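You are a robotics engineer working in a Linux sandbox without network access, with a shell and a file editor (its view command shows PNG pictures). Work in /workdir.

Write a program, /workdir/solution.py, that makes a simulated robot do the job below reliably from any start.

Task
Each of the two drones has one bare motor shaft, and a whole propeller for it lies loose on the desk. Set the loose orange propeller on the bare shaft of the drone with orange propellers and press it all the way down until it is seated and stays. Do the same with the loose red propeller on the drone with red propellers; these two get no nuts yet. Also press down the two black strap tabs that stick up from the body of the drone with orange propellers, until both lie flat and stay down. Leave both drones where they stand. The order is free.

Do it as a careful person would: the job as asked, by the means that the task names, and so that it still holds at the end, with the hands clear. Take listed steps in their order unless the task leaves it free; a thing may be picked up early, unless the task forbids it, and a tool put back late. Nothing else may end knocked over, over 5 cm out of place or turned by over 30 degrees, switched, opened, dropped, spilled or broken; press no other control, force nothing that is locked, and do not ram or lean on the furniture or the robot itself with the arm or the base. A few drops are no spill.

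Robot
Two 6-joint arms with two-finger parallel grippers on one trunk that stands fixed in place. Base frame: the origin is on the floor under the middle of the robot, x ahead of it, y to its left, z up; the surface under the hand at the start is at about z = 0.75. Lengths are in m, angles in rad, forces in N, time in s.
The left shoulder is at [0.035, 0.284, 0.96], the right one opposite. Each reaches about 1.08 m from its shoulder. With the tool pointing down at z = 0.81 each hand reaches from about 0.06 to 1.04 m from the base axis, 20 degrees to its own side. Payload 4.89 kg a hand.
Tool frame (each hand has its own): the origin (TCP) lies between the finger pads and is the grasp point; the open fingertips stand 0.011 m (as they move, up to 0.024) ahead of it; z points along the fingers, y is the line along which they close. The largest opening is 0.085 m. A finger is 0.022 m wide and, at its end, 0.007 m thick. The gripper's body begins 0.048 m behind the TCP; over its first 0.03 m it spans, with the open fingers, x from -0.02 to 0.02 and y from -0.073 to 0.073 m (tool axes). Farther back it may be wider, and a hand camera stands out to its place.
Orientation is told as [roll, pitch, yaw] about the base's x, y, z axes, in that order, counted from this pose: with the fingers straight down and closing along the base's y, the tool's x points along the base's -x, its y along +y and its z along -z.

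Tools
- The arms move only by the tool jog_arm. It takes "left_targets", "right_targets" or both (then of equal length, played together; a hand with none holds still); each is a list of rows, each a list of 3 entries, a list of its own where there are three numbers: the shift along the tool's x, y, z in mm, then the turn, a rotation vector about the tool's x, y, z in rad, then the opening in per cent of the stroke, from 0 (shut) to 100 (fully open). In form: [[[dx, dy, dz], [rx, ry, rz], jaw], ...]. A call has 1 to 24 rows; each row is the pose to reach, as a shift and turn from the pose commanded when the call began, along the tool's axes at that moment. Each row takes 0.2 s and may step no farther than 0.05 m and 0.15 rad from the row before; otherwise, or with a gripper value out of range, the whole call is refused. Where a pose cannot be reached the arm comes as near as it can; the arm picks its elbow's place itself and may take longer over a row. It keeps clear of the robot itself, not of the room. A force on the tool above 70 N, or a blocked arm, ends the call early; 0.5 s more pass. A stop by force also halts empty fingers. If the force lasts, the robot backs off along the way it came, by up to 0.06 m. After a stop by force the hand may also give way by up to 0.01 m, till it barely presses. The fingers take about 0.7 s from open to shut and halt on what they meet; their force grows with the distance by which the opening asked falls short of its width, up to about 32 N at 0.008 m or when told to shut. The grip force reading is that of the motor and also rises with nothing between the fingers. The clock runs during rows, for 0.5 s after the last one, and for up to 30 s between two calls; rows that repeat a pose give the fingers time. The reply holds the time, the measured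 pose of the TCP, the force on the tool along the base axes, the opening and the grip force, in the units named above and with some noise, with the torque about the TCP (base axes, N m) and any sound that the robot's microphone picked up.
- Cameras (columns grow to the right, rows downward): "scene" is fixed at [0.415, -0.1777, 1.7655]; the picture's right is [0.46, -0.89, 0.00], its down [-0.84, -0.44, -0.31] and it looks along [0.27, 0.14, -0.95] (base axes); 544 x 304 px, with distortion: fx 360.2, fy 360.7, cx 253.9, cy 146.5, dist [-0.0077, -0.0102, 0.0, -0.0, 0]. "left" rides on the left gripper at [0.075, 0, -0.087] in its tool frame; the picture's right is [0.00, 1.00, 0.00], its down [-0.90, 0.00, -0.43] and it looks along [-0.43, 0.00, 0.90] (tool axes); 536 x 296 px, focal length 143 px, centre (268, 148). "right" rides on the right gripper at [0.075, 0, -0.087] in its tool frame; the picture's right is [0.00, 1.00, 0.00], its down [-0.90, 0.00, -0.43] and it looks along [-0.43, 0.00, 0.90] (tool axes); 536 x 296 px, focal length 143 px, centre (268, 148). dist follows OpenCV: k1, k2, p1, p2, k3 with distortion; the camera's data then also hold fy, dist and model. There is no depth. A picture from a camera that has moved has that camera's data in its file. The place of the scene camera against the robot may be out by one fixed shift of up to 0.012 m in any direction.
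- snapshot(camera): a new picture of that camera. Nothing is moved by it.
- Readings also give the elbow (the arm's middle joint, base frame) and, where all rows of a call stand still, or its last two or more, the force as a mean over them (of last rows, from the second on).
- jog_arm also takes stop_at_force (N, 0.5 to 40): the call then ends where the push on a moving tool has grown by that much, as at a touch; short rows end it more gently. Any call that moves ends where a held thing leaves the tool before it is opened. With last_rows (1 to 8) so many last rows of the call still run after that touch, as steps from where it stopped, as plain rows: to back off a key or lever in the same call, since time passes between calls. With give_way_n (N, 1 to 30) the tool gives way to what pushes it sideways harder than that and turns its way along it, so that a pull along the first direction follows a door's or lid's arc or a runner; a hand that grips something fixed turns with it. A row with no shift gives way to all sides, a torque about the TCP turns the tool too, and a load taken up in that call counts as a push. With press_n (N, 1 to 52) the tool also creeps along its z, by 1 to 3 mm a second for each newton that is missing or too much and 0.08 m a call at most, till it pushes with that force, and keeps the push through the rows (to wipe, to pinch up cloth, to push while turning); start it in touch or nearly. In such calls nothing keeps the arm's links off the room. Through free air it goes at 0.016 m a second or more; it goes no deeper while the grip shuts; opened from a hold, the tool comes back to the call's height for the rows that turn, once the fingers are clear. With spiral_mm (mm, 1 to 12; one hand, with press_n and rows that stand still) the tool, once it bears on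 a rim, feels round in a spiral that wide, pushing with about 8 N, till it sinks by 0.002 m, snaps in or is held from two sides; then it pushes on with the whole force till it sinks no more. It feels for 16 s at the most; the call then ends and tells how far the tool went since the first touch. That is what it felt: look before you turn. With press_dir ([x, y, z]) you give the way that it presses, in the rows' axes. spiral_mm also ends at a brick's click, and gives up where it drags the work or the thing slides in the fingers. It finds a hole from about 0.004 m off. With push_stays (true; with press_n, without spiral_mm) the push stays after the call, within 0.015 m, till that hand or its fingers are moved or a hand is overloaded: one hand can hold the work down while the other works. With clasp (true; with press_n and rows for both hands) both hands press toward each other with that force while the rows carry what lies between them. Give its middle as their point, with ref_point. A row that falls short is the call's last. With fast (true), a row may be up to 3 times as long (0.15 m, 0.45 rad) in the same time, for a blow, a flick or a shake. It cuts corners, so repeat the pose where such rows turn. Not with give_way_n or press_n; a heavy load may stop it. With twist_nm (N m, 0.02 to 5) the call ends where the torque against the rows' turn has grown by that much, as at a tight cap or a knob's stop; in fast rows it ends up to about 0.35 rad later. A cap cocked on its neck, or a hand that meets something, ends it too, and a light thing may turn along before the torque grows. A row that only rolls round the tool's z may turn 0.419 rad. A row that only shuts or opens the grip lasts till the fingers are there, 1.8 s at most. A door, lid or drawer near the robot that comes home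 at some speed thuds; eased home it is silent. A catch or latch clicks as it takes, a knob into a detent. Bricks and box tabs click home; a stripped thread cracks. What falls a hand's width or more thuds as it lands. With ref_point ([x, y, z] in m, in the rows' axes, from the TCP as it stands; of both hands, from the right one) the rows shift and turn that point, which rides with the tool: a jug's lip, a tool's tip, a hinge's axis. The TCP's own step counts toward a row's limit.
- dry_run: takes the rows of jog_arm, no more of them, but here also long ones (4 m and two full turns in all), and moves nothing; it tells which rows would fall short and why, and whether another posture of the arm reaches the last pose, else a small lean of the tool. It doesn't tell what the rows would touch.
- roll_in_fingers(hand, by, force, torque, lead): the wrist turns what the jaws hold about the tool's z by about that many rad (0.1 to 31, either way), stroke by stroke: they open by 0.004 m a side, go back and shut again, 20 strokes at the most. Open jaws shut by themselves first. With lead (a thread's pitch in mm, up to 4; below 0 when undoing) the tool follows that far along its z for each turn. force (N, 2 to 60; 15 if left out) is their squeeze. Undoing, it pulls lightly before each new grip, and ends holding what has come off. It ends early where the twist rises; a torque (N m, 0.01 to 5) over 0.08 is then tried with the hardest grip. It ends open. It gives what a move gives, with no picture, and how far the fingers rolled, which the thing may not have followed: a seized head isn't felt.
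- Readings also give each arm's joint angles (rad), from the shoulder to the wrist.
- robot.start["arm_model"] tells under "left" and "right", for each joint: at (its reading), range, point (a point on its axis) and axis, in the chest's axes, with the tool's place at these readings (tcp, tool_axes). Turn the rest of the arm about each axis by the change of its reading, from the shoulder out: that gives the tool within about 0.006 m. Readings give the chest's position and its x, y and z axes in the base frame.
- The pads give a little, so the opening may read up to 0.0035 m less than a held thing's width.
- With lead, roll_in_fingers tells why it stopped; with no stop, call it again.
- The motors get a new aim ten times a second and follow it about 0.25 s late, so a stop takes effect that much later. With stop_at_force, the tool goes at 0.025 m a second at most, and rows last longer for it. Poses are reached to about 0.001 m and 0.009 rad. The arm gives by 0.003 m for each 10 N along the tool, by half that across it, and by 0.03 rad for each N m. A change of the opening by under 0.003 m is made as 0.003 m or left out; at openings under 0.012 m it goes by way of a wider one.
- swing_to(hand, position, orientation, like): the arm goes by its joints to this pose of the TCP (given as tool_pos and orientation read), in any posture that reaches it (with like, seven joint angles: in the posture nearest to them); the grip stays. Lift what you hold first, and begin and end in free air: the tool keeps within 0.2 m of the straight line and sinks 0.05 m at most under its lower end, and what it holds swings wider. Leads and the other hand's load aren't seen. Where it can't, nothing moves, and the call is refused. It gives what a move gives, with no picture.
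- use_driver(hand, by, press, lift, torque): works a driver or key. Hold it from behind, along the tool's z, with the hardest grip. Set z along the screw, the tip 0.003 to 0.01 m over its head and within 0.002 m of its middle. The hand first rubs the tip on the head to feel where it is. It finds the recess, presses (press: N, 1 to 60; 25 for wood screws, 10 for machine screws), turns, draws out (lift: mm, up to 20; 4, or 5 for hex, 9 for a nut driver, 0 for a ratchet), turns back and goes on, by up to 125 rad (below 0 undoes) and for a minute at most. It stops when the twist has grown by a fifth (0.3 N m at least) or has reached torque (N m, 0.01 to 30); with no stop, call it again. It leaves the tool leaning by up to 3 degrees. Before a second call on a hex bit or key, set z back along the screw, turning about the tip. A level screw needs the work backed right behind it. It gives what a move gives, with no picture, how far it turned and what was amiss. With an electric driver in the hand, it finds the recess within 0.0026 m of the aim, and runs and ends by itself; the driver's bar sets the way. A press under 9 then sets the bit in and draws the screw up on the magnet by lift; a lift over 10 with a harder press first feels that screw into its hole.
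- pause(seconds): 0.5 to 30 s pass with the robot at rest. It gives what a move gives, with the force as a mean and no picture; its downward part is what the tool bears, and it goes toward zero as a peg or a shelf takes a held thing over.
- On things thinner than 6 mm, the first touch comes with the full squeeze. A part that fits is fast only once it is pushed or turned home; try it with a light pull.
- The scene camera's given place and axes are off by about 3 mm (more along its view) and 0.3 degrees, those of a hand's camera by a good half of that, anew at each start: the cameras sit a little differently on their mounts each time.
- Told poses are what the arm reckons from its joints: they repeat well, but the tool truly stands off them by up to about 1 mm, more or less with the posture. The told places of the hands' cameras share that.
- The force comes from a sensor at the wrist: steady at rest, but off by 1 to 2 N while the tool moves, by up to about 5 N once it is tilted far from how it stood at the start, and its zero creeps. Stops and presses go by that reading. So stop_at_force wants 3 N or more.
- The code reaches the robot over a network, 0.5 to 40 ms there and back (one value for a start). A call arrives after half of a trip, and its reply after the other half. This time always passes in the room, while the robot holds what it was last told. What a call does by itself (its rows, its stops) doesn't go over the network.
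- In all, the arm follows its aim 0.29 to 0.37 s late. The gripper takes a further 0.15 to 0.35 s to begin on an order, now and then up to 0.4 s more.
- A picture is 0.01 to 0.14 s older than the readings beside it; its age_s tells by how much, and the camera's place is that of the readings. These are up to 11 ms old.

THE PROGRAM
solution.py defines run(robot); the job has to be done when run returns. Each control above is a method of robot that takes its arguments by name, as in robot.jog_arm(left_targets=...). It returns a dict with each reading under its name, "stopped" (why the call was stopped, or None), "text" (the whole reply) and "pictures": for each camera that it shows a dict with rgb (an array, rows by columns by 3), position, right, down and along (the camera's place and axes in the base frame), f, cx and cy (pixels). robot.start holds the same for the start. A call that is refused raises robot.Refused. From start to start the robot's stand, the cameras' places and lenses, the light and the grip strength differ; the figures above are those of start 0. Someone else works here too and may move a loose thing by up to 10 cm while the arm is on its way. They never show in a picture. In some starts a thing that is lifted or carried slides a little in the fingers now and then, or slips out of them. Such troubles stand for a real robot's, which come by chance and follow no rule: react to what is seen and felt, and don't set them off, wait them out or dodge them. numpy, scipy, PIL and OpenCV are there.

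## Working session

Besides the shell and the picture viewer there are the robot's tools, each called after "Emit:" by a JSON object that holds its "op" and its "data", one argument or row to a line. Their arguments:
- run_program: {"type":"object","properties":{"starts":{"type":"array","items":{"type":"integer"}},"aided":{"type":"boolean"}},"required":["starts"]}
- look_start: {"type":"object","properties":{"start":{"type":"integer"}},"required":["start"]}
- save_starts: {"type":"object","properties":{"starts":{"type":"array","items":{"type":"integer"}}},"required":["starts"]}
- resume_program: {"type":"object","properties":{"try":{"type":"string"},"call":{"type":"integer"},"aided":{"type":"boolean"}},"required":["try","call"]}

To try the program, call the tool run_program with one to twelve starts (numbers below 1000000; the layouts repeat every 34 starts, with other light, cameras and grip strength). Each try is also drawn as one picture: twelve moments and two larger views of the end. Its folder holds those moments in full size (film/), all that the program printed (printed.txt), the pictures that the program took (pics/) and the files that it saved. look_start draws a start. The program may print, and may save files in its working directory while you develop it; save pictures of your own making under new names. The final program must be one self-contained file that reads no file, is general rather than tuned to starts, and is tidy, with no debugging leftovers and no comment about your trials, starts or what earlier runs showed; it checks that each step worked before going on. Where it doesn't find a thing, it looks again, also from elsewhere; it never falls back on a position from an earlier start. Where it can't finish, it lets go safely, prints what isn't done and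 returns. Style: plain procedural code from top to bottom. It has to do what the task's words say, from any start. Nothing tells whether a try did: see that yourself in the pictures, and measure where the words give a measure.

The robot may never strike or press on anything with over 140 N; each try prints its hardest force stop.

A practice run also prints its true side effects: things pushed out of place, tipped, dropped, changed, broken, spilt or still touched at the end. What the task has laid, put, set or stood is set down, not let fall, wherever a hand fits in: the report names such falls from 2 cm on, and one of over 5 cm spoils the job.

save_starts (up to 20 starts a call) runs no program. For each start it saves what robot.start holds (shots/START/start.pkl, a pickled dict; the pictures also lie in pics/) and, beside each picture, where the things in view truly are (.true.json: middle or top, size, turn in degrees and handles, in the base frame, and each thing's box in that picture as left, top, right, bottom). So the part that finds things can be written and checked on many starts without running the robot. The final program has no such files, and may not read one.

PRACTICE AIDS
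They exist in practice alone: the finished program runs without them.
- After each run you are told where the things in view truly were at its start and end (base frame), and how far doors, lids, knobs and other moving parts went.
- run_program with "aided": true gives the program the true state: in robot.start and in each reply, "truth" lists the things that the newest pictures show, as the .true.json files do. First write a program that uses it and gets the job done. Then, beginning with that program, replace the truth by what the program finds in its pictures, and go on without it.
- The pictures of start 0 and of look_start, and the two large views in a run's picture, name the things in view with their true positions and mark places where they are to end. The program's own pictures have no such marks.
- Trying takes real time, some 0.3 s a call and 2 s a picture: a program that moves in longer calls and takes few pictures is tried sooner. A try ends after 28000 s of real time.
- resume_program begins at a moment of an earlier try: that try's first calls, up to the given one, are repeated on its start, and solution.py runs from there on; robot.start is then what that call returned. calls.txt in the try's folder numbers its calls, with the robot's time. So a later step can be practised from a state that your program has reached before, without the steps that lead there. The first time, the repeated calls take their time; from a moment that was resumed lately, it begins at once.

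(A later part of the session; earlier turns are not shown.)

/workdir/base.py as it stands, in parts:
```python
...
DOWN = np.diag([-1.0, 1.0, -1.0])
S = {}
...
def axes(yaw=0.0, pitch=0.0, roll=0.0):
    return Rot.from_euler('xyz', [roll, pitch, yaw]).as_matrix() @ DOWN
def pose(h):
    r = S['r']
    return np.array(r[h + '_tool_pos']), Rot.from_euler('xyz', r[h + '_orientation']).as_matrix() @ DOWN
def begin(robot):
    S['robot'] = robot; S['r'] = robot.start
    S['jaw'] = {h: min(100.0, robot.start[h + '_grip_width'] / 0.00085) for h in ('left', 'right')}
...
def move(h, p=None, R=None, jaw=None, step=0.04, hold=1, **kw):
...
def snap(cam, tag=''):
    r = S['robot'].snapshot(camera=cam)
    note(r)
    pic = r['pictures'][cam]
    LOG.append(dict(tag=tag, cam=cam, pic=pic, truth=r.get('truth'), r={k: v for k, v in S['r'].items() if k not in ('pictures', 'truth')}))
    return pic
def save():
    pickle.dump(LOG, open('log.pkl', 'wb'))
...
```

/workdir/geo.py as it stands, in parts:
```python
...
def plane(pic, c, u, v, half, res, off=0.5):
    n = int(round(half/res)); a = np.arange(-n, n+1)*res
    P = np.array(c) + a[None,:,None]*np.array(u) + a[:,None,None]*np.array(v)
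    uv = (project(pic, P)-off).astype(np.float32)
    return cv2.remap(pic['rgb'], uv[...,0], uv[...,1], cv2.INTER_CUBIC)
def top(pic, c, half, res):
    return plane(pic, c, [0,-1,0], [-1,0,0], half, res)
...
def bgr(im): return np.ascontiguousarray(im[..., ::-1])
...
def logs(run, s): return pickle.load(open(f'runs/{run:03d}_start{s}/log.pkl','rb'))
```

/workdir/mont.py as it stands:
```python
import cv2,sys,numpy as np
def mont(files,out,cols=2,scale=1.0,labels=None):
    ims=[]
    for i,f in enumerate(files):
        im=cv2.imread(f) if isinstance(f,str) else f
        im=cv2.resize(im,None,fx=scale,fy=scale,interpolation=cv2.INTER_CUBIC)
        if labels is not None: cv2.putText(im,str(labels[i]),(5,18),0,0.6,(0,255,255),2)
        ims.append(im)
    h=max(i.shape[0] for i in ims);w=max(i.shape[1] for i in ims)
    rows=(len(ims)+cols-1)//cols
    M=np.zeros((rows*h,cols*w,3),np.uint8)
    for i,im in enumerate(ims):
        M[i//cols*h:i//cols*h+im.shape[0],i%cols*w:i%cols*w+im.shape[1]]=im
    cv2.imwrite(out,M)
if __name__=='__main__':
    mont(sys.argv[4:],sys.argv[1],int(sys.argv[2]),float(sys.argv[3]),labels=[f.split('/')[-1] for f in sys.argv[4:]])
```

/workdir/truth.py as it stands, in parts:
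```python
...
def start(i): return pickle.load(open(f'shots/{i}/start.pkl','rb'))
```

Emit:
{"op": "run_program", "data": {
  "starts": [0],
  "aided": true
}}

```text
start 0: the program ran to its end; ended at 250 s after 176 calls; force stops 0; side effects: none; picture: runs/010_start0/film.png
truly, at the start (base frame, m): amber drone nose port motor middle [0.745, -0.255, 0.776], turned to -0.0 degrees (shut 0.0, open 360.0); red drone nose starboard motor middle [0.765, 0.159, 0.776], turned to 0.0 degrees (shut 0.0, open 360.0); amber drone nose strap tab middle [0.839, -0.125, 0.808], turned to 70.0 degrees (shut 0.0, open 70.0); amber drone tail strap tab middle [0.864, -0.251, 0.817], turned to 70.0 degrees (shut 0.0, open 70.0); amber nose port propeller middle [0.75, -0.446, 0.757], turned -90.0 degrees; drone video goggles middle [0.793, -0.642, 0.801], turned -20.0 degrees; red drone nose strap tab middle [0.827, 0.097, 0.796], turned to -0.0 degrees (shut 0.0, open 70.0); red nose port propeller middle [0.74, -0.031, 0.786], turned -89.0 degrees; red drone nose battery strap middle [0.822, 0.072, 0.79], slid to -0.0 (shut -0.003, open 0.003); red drone nose port motor middle [0.736, -0.019, 0.775], turned to 0.3 degrees (shut 0.0, open 360.0); red nose starboard propeller middle [0.763, 0.321, 0.754], turned -90.0 degrees; red-propeller drone middle [0.817, 0.059, 0.777], turned -99.0 degrees; padded pouch middle [0.92, -0.427, 0.77]; amber tail port propeller middle [0.868, -0.271, 0.788], turned -90.0 degrees; amber drone tail port motor middle [0.877, -0.278, 0.776], turned to -0.0 degrees (shut 0.0, open 360.0); red drone tail battery strap middle [0.861, 0.04, 0.792], slid to -0.0 (shut -0.003, open 0.003)
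truly, at the end (base frame, m): amber drone nose port motor middle [0.745, -0.256, 0.776], turned to 92.3 degrees (shut 0.0, open 360.0); red drone nose starboard motor middle [0.773, 0.162, 0.773], turned to -17.0 degrees (shut 0.0, open 360.0); amber drone nose strap tab middle [0.839, -0.125, 0.808], turned to 70.0 degrees (shut 0.0, open 70.0); amber drone tail strap tab middle [0.865, -0.251, 0.817], turned to 70.0 degrees (shut 0.0, open 70.0); amber nose port propeller middle [0.738, -0.441, 0.757], turned -116.0 degrees; red nose starboard propeller middle [0.672, 0.27, 0.755], turned -115.0 degrees; padded pouch middle [0.92, -0.427, 0.77]; amber tail port propeller middle [0.869, -0.271, 0.788], turned -89.0 degrees; tied strap bundle middle [0.881, 0.197, 0.77], turned -88.0 degrees; amber drone tail port motor middle [0.878, -0.278, 0.776], turned to 0.0 degrees (shut 0.0, open 360.0); yellow battery plug middle [0.949, 0.374, 0.754], turned -180.0 degrees; drone video goggles middle [0.793, -0.642, 0.801], turned -20.0 degrees; yellow battery black lead middle [0.943, 0.448, 0.758]; yellow battery red lead middle [0.951, 0.449, 0.762]; red drone nose strap tab middle [0.825, 0.094, 0.796], turned to -0.0 degrees (shut 0.0, open 70.0); propeller nut middle [0.9, 0.124, 0.796], turned -98.0 degrees
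truly, parts that move: amber drone nose port motor turns from 0 (shut) to 360 (open) degrees: -0 at the start, -1 to 92.3 on the way, 92.3 at the end; red drone nose starboard motor turns from 0 (shut) to 360 (open) degrees: 0 at the start, -17.2 to 0 on the way, -17 at the end; amber drone nose strap tab turns from 0 (shut) to 70 (open) degrees: 70 at the start, 70 to 70 on the way, 70 at the end; amber drone tail strap tab turns from 0 (shut) to 70 (open) degrees: 70 at the start, 70 to 70 on the way, 70 at the end; red drone nose strap tab turns from 0 (shut) to 70 (open) degrees: -0 at the start, -0 to -0 on the way, -0 at the end; red drone nose battery strap slides from -3 (shut) to 3 (open) mm: -0 at the start, -0 to -0 on the way, -0 at the end; red drone nose port motor turns from 0 (shut) to 360 (open) degrees: 0.3 at the start, 0.3 to 0.3 on the way, 0.3 at the end; amber drone tail port motor turns from 0 (shut) to 360 (open) degrees: -0 at the start, -0 to -0 on the way, 0 at the end
.9] [0.9 1.4] 0.8181 [0.9, 0.3, 1.1] MISS [0.772, 0.161, 0.775]
1 2 [1.4 1.7] [0.9 2. ] 0.8184 [0.8, 0.3, 1.3] MISS [0.772, 0.161, 0.775]
2 -2 [ 1.8 -2.1] [ 1.7 -1.4] 0.8171 [1.0, 0.8, -0.3] MISS [0.772, 0.162, 0.773]
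2 -1 [ 2.7 -0.8] [ 2.  -1.2] 0.8156 [1.1, -0.1, 1.1] MISS [0.772, 0.162, 0.773]
2 0 [2.3 0.2] [2.4 0.3] 0.8159 [0.1, -0.2, 1.1] MISS [0.773, 0.162, 0.773]
2 1 [2.  1.2] [2.1 0.9] 0.8162 [0.5, 0.6, 1.3] MISS [0.773, 0.162, 0.773]
2 2 [2.1 2.4] [2.5 2.4] 0.8158 [0.9, 0.0, 1.6] MISS [0.773, 0.162, 0.773]
-2 -2 [-2.9 -2.2] [-2.3 -1.8] 0.8227 [1.0, 0.0, -0.2] MISS [0.745, -0.255, 0.776]
-2 -1 [-1.6 -1.6] [-2.1 -0.7] 0.8226 [0.8, 0.1, -0.1] MISS [0.745, -0.255, 0.776]
-2 0 [-2.1 -0.7] [-2. -0.] 0.8225 [1.1, -0.8, 1.8] MISS [0.744, -0.255, 0.775]
-2 1 [-1.2  0.5] [-1.9  1.4] 0.8227 [1.5, -0.2, 1.0] MISS [0.745, -0.255, 0.776]
-2 2 [-1.6  1.2] [-2.1  1.6] 0.8227 [1.0, 0.2, -0.2] MISS [0.745, -0.255, 0.776]
-1 -2 [-1.1 -2.1] [-1.2 -2.1] 0.8228 [0.5, 0.6, 0.3] MISS [0.745, -0.255, 0.776]
-1 -1 [-0.6 -0.5] [-1.  -0.7] 0.823 [0.6, 0.5, 0.6] MISS [0.745, -0.255, 0.776]
-1 0 [-1. -0.] [-1.2 -0.1] 0.8228 [1.4, 0.6, 1.6] MISS [0.745, -0.255, 0.776]
-1 1 [-0.5  0.6] [-1.   1.8] 0.8227 [0.0, 0.3, 0.5] MISS [0.745, -0.255, 0.776]
-1 2 [-1.   2.1] [-1.5  2.3] 0.8227 [-0.6, -0.7, 0.3] MISS [0.745, -0.255, 0.776]
0 -2 [ 0.3 -1.7] [ 0.4 -1.7] 0.8228 [1.0, -0.3, 1.0] MISS [0.745, -0.255, 0.776]
0 -1 [-0.2 -0.7] [ 0.4 -1.1] 0.8226 [0.5, 1.1, 1.3] MISS [0.745, -0.256, 0.776]
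0 0 [-0.3 -0.4] [0.1 0.2] 0.8229 [0.6, 0.2, -0.3] MISS [0.745, -0.256, 0.776]
0 1 [-0.2  0.7] [-0.2  0.7] 0.8226 [0.8, -0.8, 0.4] MISS [0.745, -0.256, 0.776]
0 2 [0.4 2.1] [0.2 2. ] 0.8229 [0.9, 0.4, 0.9] MISS [0.745, -0.256, 0.776]
1 -2 [ 1.  -2.1] [ 1.  -2.1] 0.8227 [-0.2, 0.6, 0.5] MISS [0.745, -0.256, 0.776]
1 -1 [ 0.6 -1.1] [ 1.3 -0.8] 0.8126 [0.4, -0.8, -0.3] in [0.745, -0.256, 0.776]
1 0 [ 0.8 -0.1] [0.8 0.3] 0.8228 [0.9, 0.0, 0.4] MISS [0.745, -0.256, 0.776]
1 1 [1.6 0.6] [1.3 1.2] 0.8228 [1.1, 0.3, 1.2] MISS [0.745, -0.256, 0.776]
1 2 [1.  2.3] [0.9 2.1] 0.8228 [1.1, 0.2, 0.7] MISS [0.745, -0.256, 0.776]
2 -2 [ 1.9 -1.8] [ 1.8 -1.9] 0.8228 [0.6, -0.4, 0.5] MISS [0.745, -0.256, 0.776]
2 -1 [ 2.3 -0.6] [ 2.3 -0.8] 0.823 [1.1, -0.6, 0.6] MISS [0.745, -0.256, 0.776]
2 0 [ 2.4 -0.4] [ 2.3 -0.4] 0.823 [0.2, -0.8, 0.7] MISS [0.745, -0.256, 0.776]
2 1 [1.6 0.9] [1.7 1.2] 0.8229 [1.9, 0.3, 0.9] MISS [0.745, -0.256, 0.776]
2 2 [1.7 2.1] [2.  2.1] 0.8227 [0.6, -0.4, 0.6] MISS [0.745, -0.256, 0.776]
```

```bash
cd /workdir; head -32 runs/010*/printed.txt
```

```text
-2 -2 [-2.5 -1.6] [-2.5 -2.1] 0.818 [0.6, -0.1, 1.4] MISS [0.765, 0.159, 0.775]
-2 -1 [-1.7 -1.5] [-2.3 -0.5] 0.8182 [0.0, 0.1, 1.8] MISS [0.766, 0.159, 0.775]
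-2 0 [-1.1 -0.2] [-1.9  0.2] 0.8159 [0.5, -0.2, 1.3] MISS [0.766, 0.16, 0.773]
-2 1 [-2.   1.6] [-1.6  1.2] 0.8157 [0.3, -0.2, 0.9] MISS [0.766, 0.16, 0.773]
-2 2 [-1.5  2.4] [-2.1  2.3] 0.8156 [0.3, 0.1, 1.3] MISS [0.767, 0.16, 0.773]
-1 -2 [-0.9 -1.6] [-0.8 -2. ] 0.8188 [0.4, -0.1, 1.0] MISS [0.767, 0.159, 0.775]
-1 -1 [-1.4 -0.8] [-0.5 -1.5] 0.8165 [0.4, 0.1, 1.3] MISS [0.768, 0.16, 0.773]
-1 0 [-1.1 -0.2] [-1.2  0.2] 0.8185 [0.6, -0.2, 0.8] MISS [0.768, 0.16, 0.775]
-1 1 [-0.4  0.5] [-1.   1.6] 0.8161 [0.5, 0.6, 1.9] MISS [0.769, 0.161, 0.773]
-1 2 [-1.1  1.8] [-1.   1.5] 0.8185 [0.5, 0.5, 1.2] MISS [0.769, 0.16, 0.775]
0 -2 [ 0.7 -1.8] [-0.2 -1.7] 0.8159 [0.4, 0.5, 1.0] MISS [0.769, 0.161, 0.773]
0 -1 [ 0.1 -0.5] [ 0.4 -1. ] 0.8177 [0.7, -0.5, 1.4] MISS [0.769, 0.16, 0.774]
0 0 [-0.2 -0.3] [-0.4 -0.2] 0.8188 [0.9, -0.1, 1.2] MISS [0.77, 0.16, 0.775]
0 1 [0.1 1.1] [0.1 1.4] 0.8158 [0.4, 0.3, 2.0] MISS [0.77, 0.161, 0.773]
0 2 [0.5 2.7] [-0.4  2.2] 0.8173 [0.0, -0.5, 0.2] MISS [0.77, 0.161, 0.774]
1 -2 [ 0.8 -2.5] [ 0.9 -2.5] 0.817 [0.9, -0.1, 1.1] MISS [0.771, 0.161, 0.774]
1 -1 [ 1.1 -0.8] [ 1.1 -0.7] 0.8164 [-0.2, -0.2, 1.0] MISS [0.771, 0.161, 0.773]
1 0 [0.7 0. ] [ 0.5 -0.2] 0.8186 [0.6, -0.2, 0.4] MISS [0.772, 0.161, 0.775]
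1 1 [2.  0.9] [0.9 1.4] 0.8181 [0.9, 0.3, 1.1] MISS [0.772, 0.161, 0.775]
1 2 [1.4 1.7] [0.9 2. ] 0.8184 [0.8, 0.3, 1.3] MISS [0.772, 0.161, 0.775]
2 -2 [ 1.8 -2.1] [ 1.7 -1.4] 0.8171 [1.0, 0.8, -0.3] MISS [0.772, 0.162, 0.773]
2 -1 [ 2.7 -0.8] [ 2.  -1.2] 0.8156 [1.1, -0.1, 1.1] MISS [0.772, 0.162, 0.773]
2 0 [2.3 0.2] [2.4 0.3] 0.8159 [0.1, -0.2, 1.1] MISS [0.773, 0.162, 0.773]
2 1 [2.  1.2] [2.1 0.9] 0.8162 [0.5, 0.6, 1.3] MISS [0.773, 0.162, 0.773]
2 2 [2.1 2.4] [2.5 2.4] 0.8158 [0.9, 0.0, 1.6] MISS [0.773, 0.162, 0.773]
-2 -2 [-2.9 -2.2] [-2.3 -1.8] 0.8227 [1.0, 0.0, -0.2] MISS [0.745, -0.255, 0.776]
-2 -1 [-1.6 -1.6] [-2.1 -0.7] 0.8226 [0.8, 0.1, -0.1] MISS [0.745, -0.255, 0.776]
-2 0 [-2.1 -0.7] [-2. -0.] 0.8225 [1.1, -0.8, 1.8] MISS [0.744, -0.255, 0.775]
-2 1 [-1.2  0.5] [-1.9  1.4] 0.8227 [1.5, -0.2, 1.0] MISS [0.745, -0.255, 0.776]
-2 2 [-1.6  1.2] [-2.1  1.6] 0.8227 [1.0, 0.2, -0.2] MISS [0.745, -0.255, 0.776]
-1 -2 [-1.1 -2.1] [-1.2 -2.1] 0.8228 [0.5, 0.6, 0.3] MISS [0.745, -0.255, 0.776]
-1 -1 [-0.6 -0.5] [-1.  -0.7] 0.823 [0.6, 0.5, 0.6] MISS [0.745, -0.255, 0.776]
```

```bash
cd /workdir; python3 -c "
from geo import *; from mont import mont
ims=[];lab=[]
for tag in ('motor top','motor oblique'):
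  for cam,name,z in (('right','amber drone nose port motor',.783),('left','red drone nose starboard motor',.781)):
    for s in range(1,9):
        e=[e for e in logs(9,s) if e['cam']==cam and e['tag']==tag][0]
        c=list(e['known'][name]['centre']); c[2]=z
        ims.append(bgr(top(e['pic'],c,.022,.0002))); lab.append(s)
mont(ims,'view/a.png',8,1,labels=lab)"
```

```text
(no output)
```

View /workdir/view/a.png

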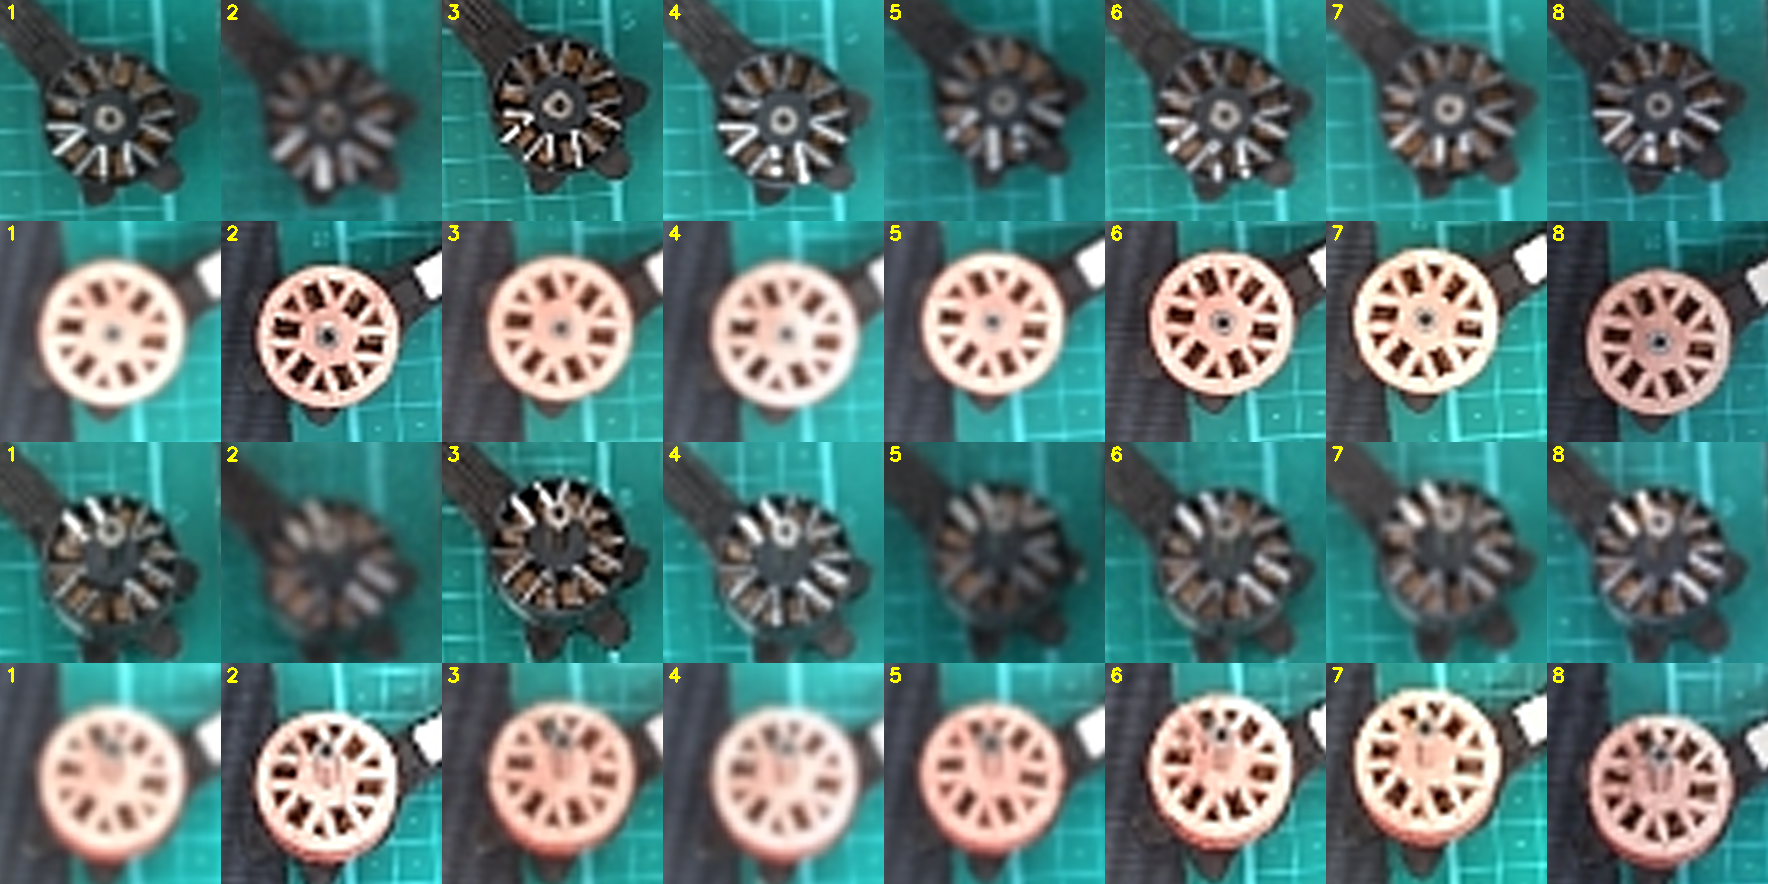

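```bash
cd /workdir; python3 -c "
from geo import *; from mont import mont
from base import Rot,DOWN
ims=[];lab=[]
for cam,name,z in (('right','amber nose port propeller',.760),('left','red nose starboard propeller',.757)):
  for tag in ('prop top','held','seated top'):
    for s in range(1,9):
        e=[e for e in logs(9,s) if e['cam']==cam and e['tag']==tag][0]
        p=np.array(e['r'][cam+'_tool_pos']);R=Rot.from_euler('xyz',e['r'][cam+'_orientation']).as_matrix()@DOWN
        if tag=='held': c=p+R@[.0102,0,.0155]
        else: c=e['pic']['position'].copy(); c[2]=z if tag=='prop top' else .797
        x=R[:,0].copy();x[2]=0;x/=np.linalg.norm(x)
        ims.append(bgr(plane(e['pic'],c,-R[:,1],x,.022,.0002))); lab.append(s)
mont(ims,'view/a.png',8,1,labels=lab)"
```

```text
(no output)
```

View /workdir/view/a.png

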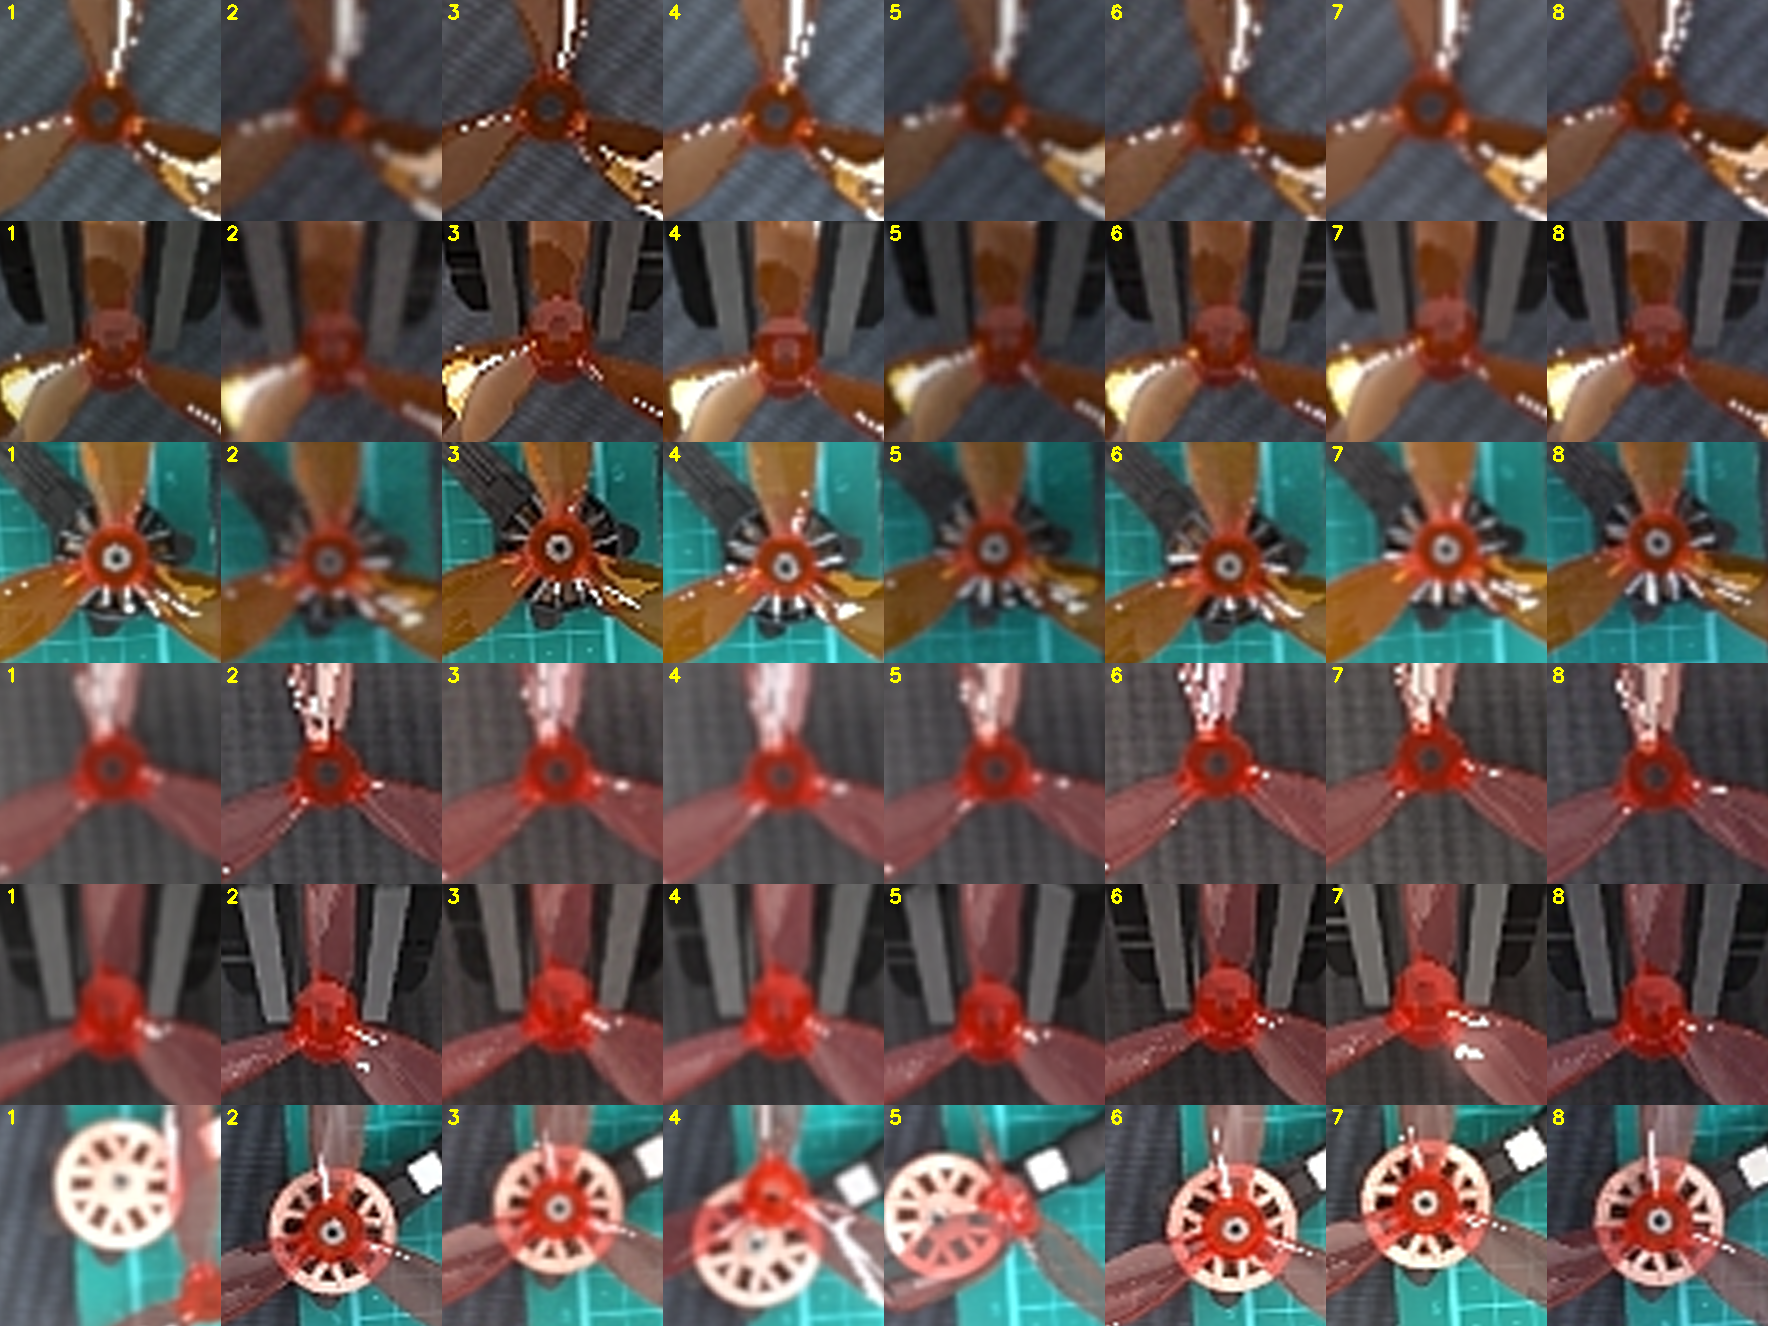

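```bash
cd /workdir; cat > vis.py <<'E'
import numpy as np, cv2
from scipy import ndimage, optimize
UP = np.array([0.0, 0.0, 1.0])

def project(pic, points):
    d = np.asarray(points, float) - pic['position']
    z = np.maximum(d @ pic['along'], 1e-6)
    x, y = d @ pic['right'] / z, d @ pic['down'] / z
    return pic['cx'] - 0.5 + pic['f'] * x, pic['cy'] - 0.5 + pic.get('fy', pic['f']) * y

def sample(pic, image, points, order=1):
    col, row = project(pic, points)
    return ndimage.map_coordinates(image, [row, col], order=order, mode='nearest', prefilter=False)

def circle(angles):
    return np.stack([np.cos(angles), np.sin(angles), np.zeros_like(angles)], -1)

def climb(score, start, reach, step):
    """The place on the level plane through start, within reach, where score is highest."""
    best = np.array(start, float)
    while step > 2e-5:
        a = np.arange(-round(reach / step), round(reach / step) + 1) * step
        tries = best + np.stack([*np.meshgrid(a, a), np.zeros((len(a), len(a)))], -1).reshape(-1, 3)
        values = score(tries)
        best = tries[np.argmax(values)]
        reach, step = step, step / 3
    return best, float(values.max())

def ring_centre(pic, images, guess, radius, reach):
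    rings = np.linspace(0.1, 1, 12)[:, None, None] * radius * circle(np.arange(32) * np.pi / 16)
    weight = np.sqrt(np.linspace(0.1, 1, 12)); weight/=weight.sum()
    def score(centres):
        between = within = 0
        for image in images:
            v = sample(pic, image, centres[:, None, None] + rings, 3)
            m = v.mean(2)
            between = between + (m - (m @ weight)[:, None]) ** 2 @ weight
            within = within + v.var(2) @ weight
        return between / (between + within + 4.0)
    return climb(score, guess, reach, 0.0006)

def channels(pic):
    return [c.astype(np.float32) for c in np.moveaxis(pic['rgb'], 2, 0)]

def redness(pic):
    r, g, b = channels(pic)
    return r - g

def shaft_tip(pic, guess):
    r,g,b = channels(pic)
    c, s1 = ring_centre(pic, [r,g,b], guess, 0.014, 0.006)
    c2, s2 = ring_centre(pic, [(r+g+b)/3], c, 0.0042, 0.0018)
    return c2, s2, c, s1

def hub_hole(pic, guess):
    return ring_centre(pic, [redness(pic)], guess, 0.0048, 0.004)

def hub_outline(pic, guess, R, reach=0.005, rad=0.0066, hh=0.0035):
    """hub seen obliquely; guess = middle of the hub; R tool axes"""
    red = redness(pic)
    a = np.radians(np.r_[np.arange(-40, 41, 5), np.arange(85, 146, 5), -np.arange(85, 146, 5)])
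    out = np.cos(a)[:, None] * R[:, 0] + np.sin(a)[:, None] * R[:, 1]
    rim = out * rad + np.sign(np.cos(a))[:, None] * R[:, 2] * hh
    def score(c):
        d = sample(pic, red, c[:, None] + rim - out * 0.0007, 3) - sample(pic, red, c[:, None] + rim + out * 0.0007, 3)
        return d.mean(1)
    return climb(score, guess, reach, 0.0005)
E
cat > t1.py <<'E'
from geo import logs,plane,bgr; from mont import mont; from base import Rot,DOWN; from vis import *
import time
np.set_printoptions(precision=2,suppress=True)
def tool(e): 
    c=e['cam'];return np.array(e['r'][c+'_tool_pos']),Rot.from_euler('xyz',e['r'][c+'_orientation']).as_matrix()@DOWN
ims=[]
for cam,name,mot,z in (('right','amber nose port propeller','amber drone nose port motor',.7565),('left','red nose starboard propeller','red drone nose starboard motor',.7535)):
    for s in range(1,9):
        L={e['tag']:e for e in logs(9,s) if e['cam']==cam}
        e=L['motor top']; g=np.array(e['known'][mot]['centre']); g[2]=.798
        t=time.time(); c,s2,c1,s1=shaft_tip(e['pic'],g); t=time.time()-t
        e=L['prop top']; g2=e['pic']['position'].copy(); g2[2]=z; hole,sh=hub_hole(e['pic'],g2)
        e=L['down']; p,R=tool(e); o,so=hub_outline(e['pic'],p+R@[.017,0,.0195],R); bias=R.T@(o-hole)
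        res=[]
        for tag in ('down','held','carried','near'):
            e=L[tag]; p,R=tool(e); o,so=hub_outline(e['pic'],p+R@[.017 if tag=='down' else .0102,0,.0195],R); res.append((R.T@(o-p)-bias)[:2]*1000)
            if tag in('down','held'):
                pic=dict(e['pic'],rgb=np.clip(redness(e['pic'])*1.6+40,0,255).astype(np.uint8)); im=plane(pic,o,-R[:,1],R[:,0],.016,.00015); im=cv2.cvtColor(im,cv2.COLOR_GRAY2BGR)
                a=np.radians(np.arange(0,360,10)); 
                for b in a: cv2.circle(im,(int(107-44*np.sin(b)),int(107+44*np.cos(b)+np.sign(np.cos(b))*14)),1,(0,0,255),-1)
                ims.append(im)
        print(s,'shaft',(c-g)[:2]*1000,(c1-c)[:2]*1000,'%.2f %.2f'%(s2,s1),'hole %.2f'%sh,'bias',bias[:2]*1000,'hub',*res,'%.0f'%so)
mont(ims,'view/a.png',8,1)
E
python3 t1.py
```

```text
1 shaft [-1.6   0.09] [-0.22 -0.02] 0.91 0.32 hole 0.93 bias [-0.41  0.  ] hub [18.06  1.08] [12.26 -0.65] [12.05 -0.88] [12.82 -1.12] 41
2 shaft [-0.53  0.64] [-1.47 -0.38] 0.73 0.22 hole 0.87 bias [-0.24 -0.38] hub [18.38  1.3 ] [13.03  0.19] [12.88  0.06] [13.49 -0.36] 29
3 shaft [ 1.04 -1.22] [-0.29 -0.2 ] 0.91 0.27 hole 0.95 bias [-0.79 -0.27] hub [15.28 -0.72] [10.57 -1.12] [ 9.77 -0.9 ] [ 9.93 -0.73] 38
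4 shaft [-1.76 -1.96] [-0.07 -0.04] 0.96 0.25 hole 0.93 bias [ 0.24 -0.1 ] hub [18.84 -1.39] [13.42 -2.46] [12.91 -2.33] [12.84 -2.3 ] 46
5 shaft [ 1.69 -1.49] [-0.04  0.29] 0.95 0.29 hole 0.88 bias [ 0.75 -0.51] hub [14.86 -0.99] [10.5  -1.45] [10.4  -1.66] [10.66 -1.06] 31
6 shaft [-0.84 -1.69] [0. 0.] 0.96 0.29 hole 0.93 bias [-0.99  0.03] hub [17.99 -0.93] [12.28 -1.14] [12.08 -0.86] [12.19 -0.59] 34
7 shaft [ 0.16 -2.42] [-0.22  0.07] 0.97 0.39 hole 0.93 bias [-0.86 -0.28] hub [16.35  0.12] [10.54 -1.49] [10.07 -1.72] [10.1  -1.49] 39
8 shaft [ 0.82 -0.27] [-0.33  0.16] 0.97 0.26 hole 0.92 bias [ 0.32 -0.22] hub [16.34  0.47] [10.54  0.41] [10.27  0.28] [10.43 -0.17] 33
1 shaft [-0.44 -0.38] [0.   0.02] 0.96 0.69 hole 0.95 bias [0.79 0.16] hub [16.25  0.04] [11.76 -0.27] [11.85 -1.45] [11.86 -1.1 ] 42
2 shaft [-1.11  0.67] [ 0.13 -0.16] 0.96 0.61 hole 0.96 bias [0.94 0.31] hub [17.45  0.89] [12.77  0.85] [12.76  0.35] [12.92  0.35] 52
3 shaft [ 0.49 -1.56] [-0.02  0.07] 0.96 0.66 hole 0.96 bias [ 0.46 -0.  ] hub [16.15 -1.76] [10.74 -1.58] [10.29 -2.22] [10.18 -1.83] 45
4 shaft [-0.71 -2.27] [-0.09  0.04] 0.89 0.64 hole 0.96 bias [-0.18 -0.07] hub [17.54 -1.83] [12.67 -1.5 ] [12.38 -2.1 ] [12.38 -2.16] 47
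5 shaft [1.64 0.31] [-0.27 -0.11] 0.95 0.69 hole 0.95 bias [1.39 0.17] hub [16.49  0.6 ] [12.36  0.64] [11.92  0.06] [11.7  -0.11] 46
6 shaft [ 1.6  -1.38] [-0.09  0.02] 0.97 0.61 hole 0.97 bias [0.46 0.35] hub [15.42 -1.43] [10.49 -2.56] [ 9.95 -2.35] [10.08 -2.46] 53
7 shaft [2.04 1.98] [-0.29 -0.18] 0.98 0.59 hole 0.97 bias [0.4  0.32] hub [15.47  1.51] [9.95 1.6 ] [9.64 1.01] [9.8  1.23] 51
8 shaft [-1.98 -0.36] [-0.11  0.04] 0.88 0.58 hole 0.97 bias [-0.03  0.1 ] hub [18.26  0.86] [12.52  0.72] [12.67  0.18] [13.01 -0.12] 44
```

View /workdir/view/a.png

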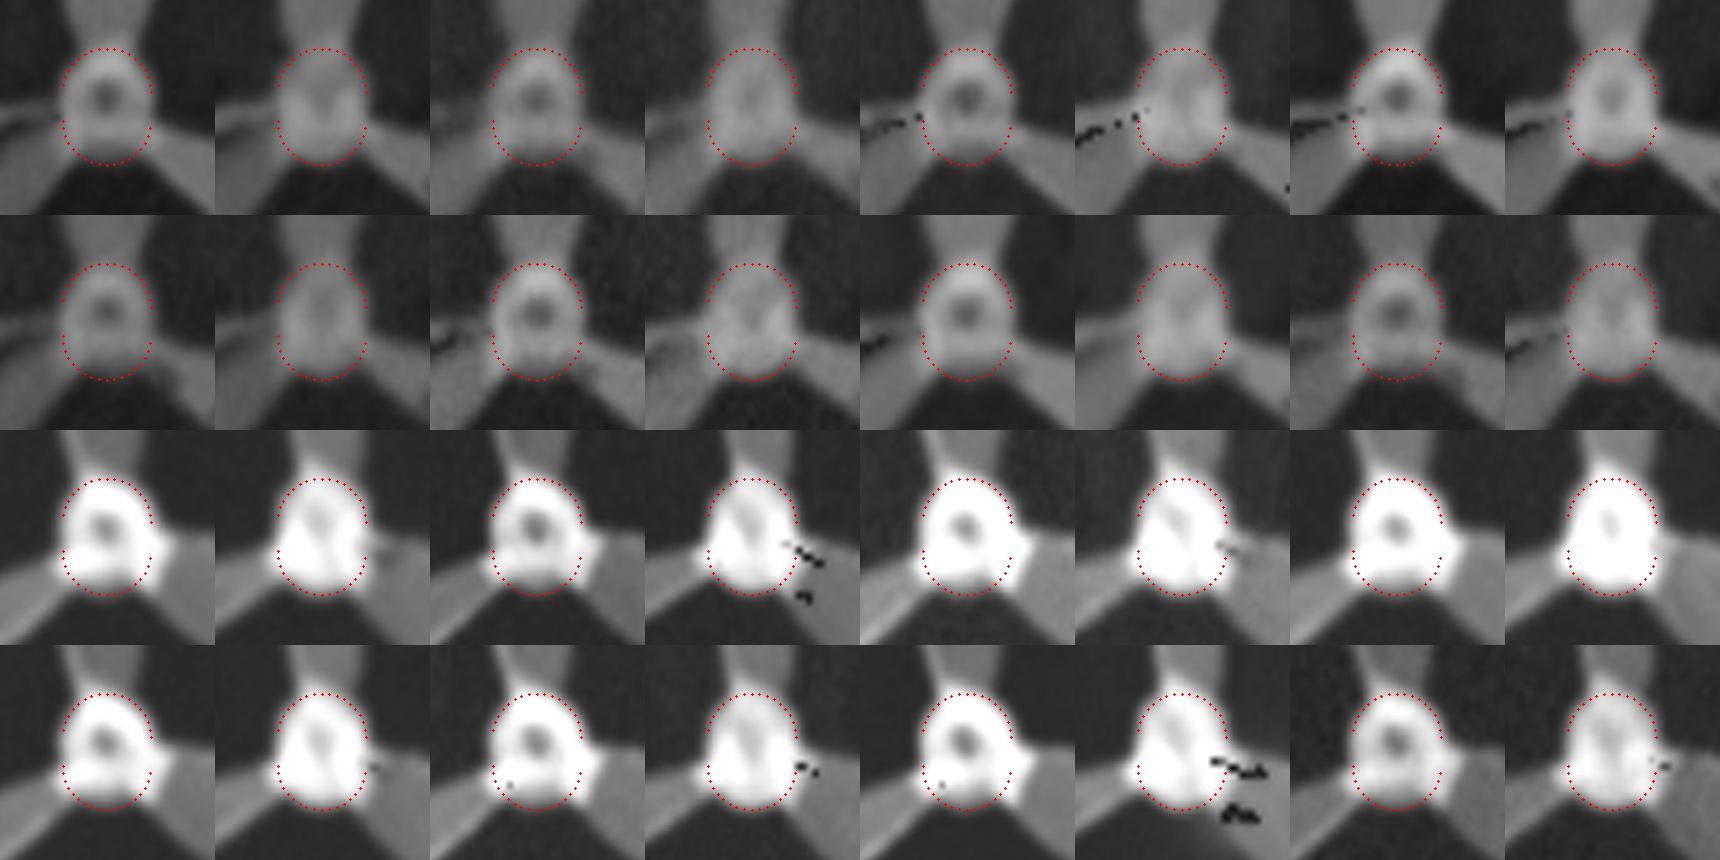

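```bash
cd /workdir; cat > e9.py <<'E'
Z=np.array([0,0,1.]); CAM=np.array([0.075,0,-0.087])
np.set_printoptions(precision=2,suppress=True)
def heard(): return [l[:14] for l in S['r']['text'].split('\n') if l.startswith(('heard','stopped'))]
def shift(h,d,**kw):
    p,R=pose(h); return move(h,p+d,R,**kw)
def run(robot):
    begin(robot)
    T={t['name']:t for t in robot.start['truth']}
    o=np.array(T['amber drone nose port motor']['centre'])-[0.745,-0.255,0.776]
    out=[]
    for h,hub,yaw,m in (('left',np.array([0.7695,0.3295,0.750]),44,np.array([0.7653,0.1592,0.798])),('right',np.array([0.750,-0.431,0.753]),-90,np.array([0.745,-0.255,0.799]))):
        hub=hub+o; m=m+o; R=axes(np.radians(yaw))
        move(h,hub-R@CAM+Z*0.20,R,jaw=28); move(h,hub-R@CAM+Z*0.13,R,hold=2); pic=snap(h,'prop top'); hole,s=hub_hole(pic,hub+Z*0.0035)
        p=hole-R[:,0]*0.018; p[2]=hub[2]
        move(h,p+Z*0.036,R)
        move(h,p+Z*0.020,R,step=0.003,stop_at_force=4); shift(h,Z*0.001,hold=2); pic=snap(h,'down')
        p,Q=pose(h); c,s=hub_outline(pic,p+Q@[.018,0,.0195],Q); bias=Q.T@(c-hole); bias[2]=0
        shift(h,R[:,0]*0.011,step=0.002,jaw=20,hold=2); move(h,jaw=0,hold=5); p0=pose(h)[0]
        shift(h,Z*0.012,step=0.01,hold=2); pic=snap(h,'held'); p,Q=pose(h); c,s=hub_outline(pic,p+Q@[.0115,0,.0195],Q); held=Q.T@(c-p)-bias; held[2]=0.023
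        print(h,'bias',bias*1000,'held',held*1000)
        shift(h,Z*0.045,step=0.01)
        offs=[(0,0),(0.5,0),(0,0.5),(-0.5,0),(0,-0.5),(1,0),(0,1),(-1,0),(0,-1),(0,0),(0.7,0.7),(-0.7,0.7),(-0.7,-0.7),(0.7,-0.7)]
        for off in offs:
            q=m-R@CAM; q[2]=0.833; move(h,q,R,step=0.02,hold=2); pic=snap(h,'shaft'); m,s2,c1,s1=shaft_tip(pic,m)
            p,Q=pose(h); c,s=hub_outline(pic,p+Q@[.0115,0,.0195],Q); now=Q.T@(c-p)-bias
            aim=m+R@[off[0]/1000,off[1]/1000,0]
            move(h,aim-R@held+Z*0.007,R,step=0.02); errs=[]
            for k in range(4):
                p,Q=pose(h); e=aim+Z*0.002-(p+Q@held); errs.append(np.linalg.norm(e[:2])*1000)
                if k and errs[-1]<0.15: break
                shift(h,e,hold=2)
            p,Q=pose(h); a=R.T@(p+Q@held-m)*1000
            shift(h,-Z*0.0105,step=0.0015,stop_at_force=5); miss=bool(S['r']['stopped']); p,Q=pose(h); b=R.T@(p+Q@held-m)*1000
            print(off,a[:2],b,'MISS' if miss else 'in  ',np.array(errs),'now',(now-held)[:2]*1000,'%.2f'%s2,m[:2]*1000)
            out.append((h,a,b,miss,now-held))
            shift(h,Z*(0.833-p[2]),step=0.005)
        move(h,p0+Z*0.055,R,step=0.02); move(h,p0,R,step=0.01); move(h,jaw=25,hold=4); move(h,p0+Z*0.2,R)
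    save(); pickle.dump(out,open('out.pkl','wb'))
E
cat base.py vis.py e9.py > solution.py; sed -i 's/^def shift/def shift/' solution.py; python3 -c "
from mont import *
import glob
fs=sorted(glob.glob('runs/010_start0/film/*'))
print(fs)
mont([cv2.imread(f)[20:170,100:330] for f in fs],'view/a.png',4,1.6,labels=[f.split('/')[-1] for f in fs])"
```

```text
['runs/010_start0/film/00_0s.png', 'runs/010_start0/film/01_18s.png', 'runs/010_start0/film/02_35s.png', 'runs/010_start0/film/03_53s.png', 'runs/010_start0/film/04_70s.png', 'runs/010_start0/film/05_88s.png', 'runs/010_start0/film/06_111s.png', 'runs/010_start0/film/07_134s.png', 'runs/010_start0/film/08_158s.png', 'runs/010_start0/film/09_186s.png', 'runs/010_start0/film/10_219s.png', 'runs/010_start0/film/11_250s.png']
```

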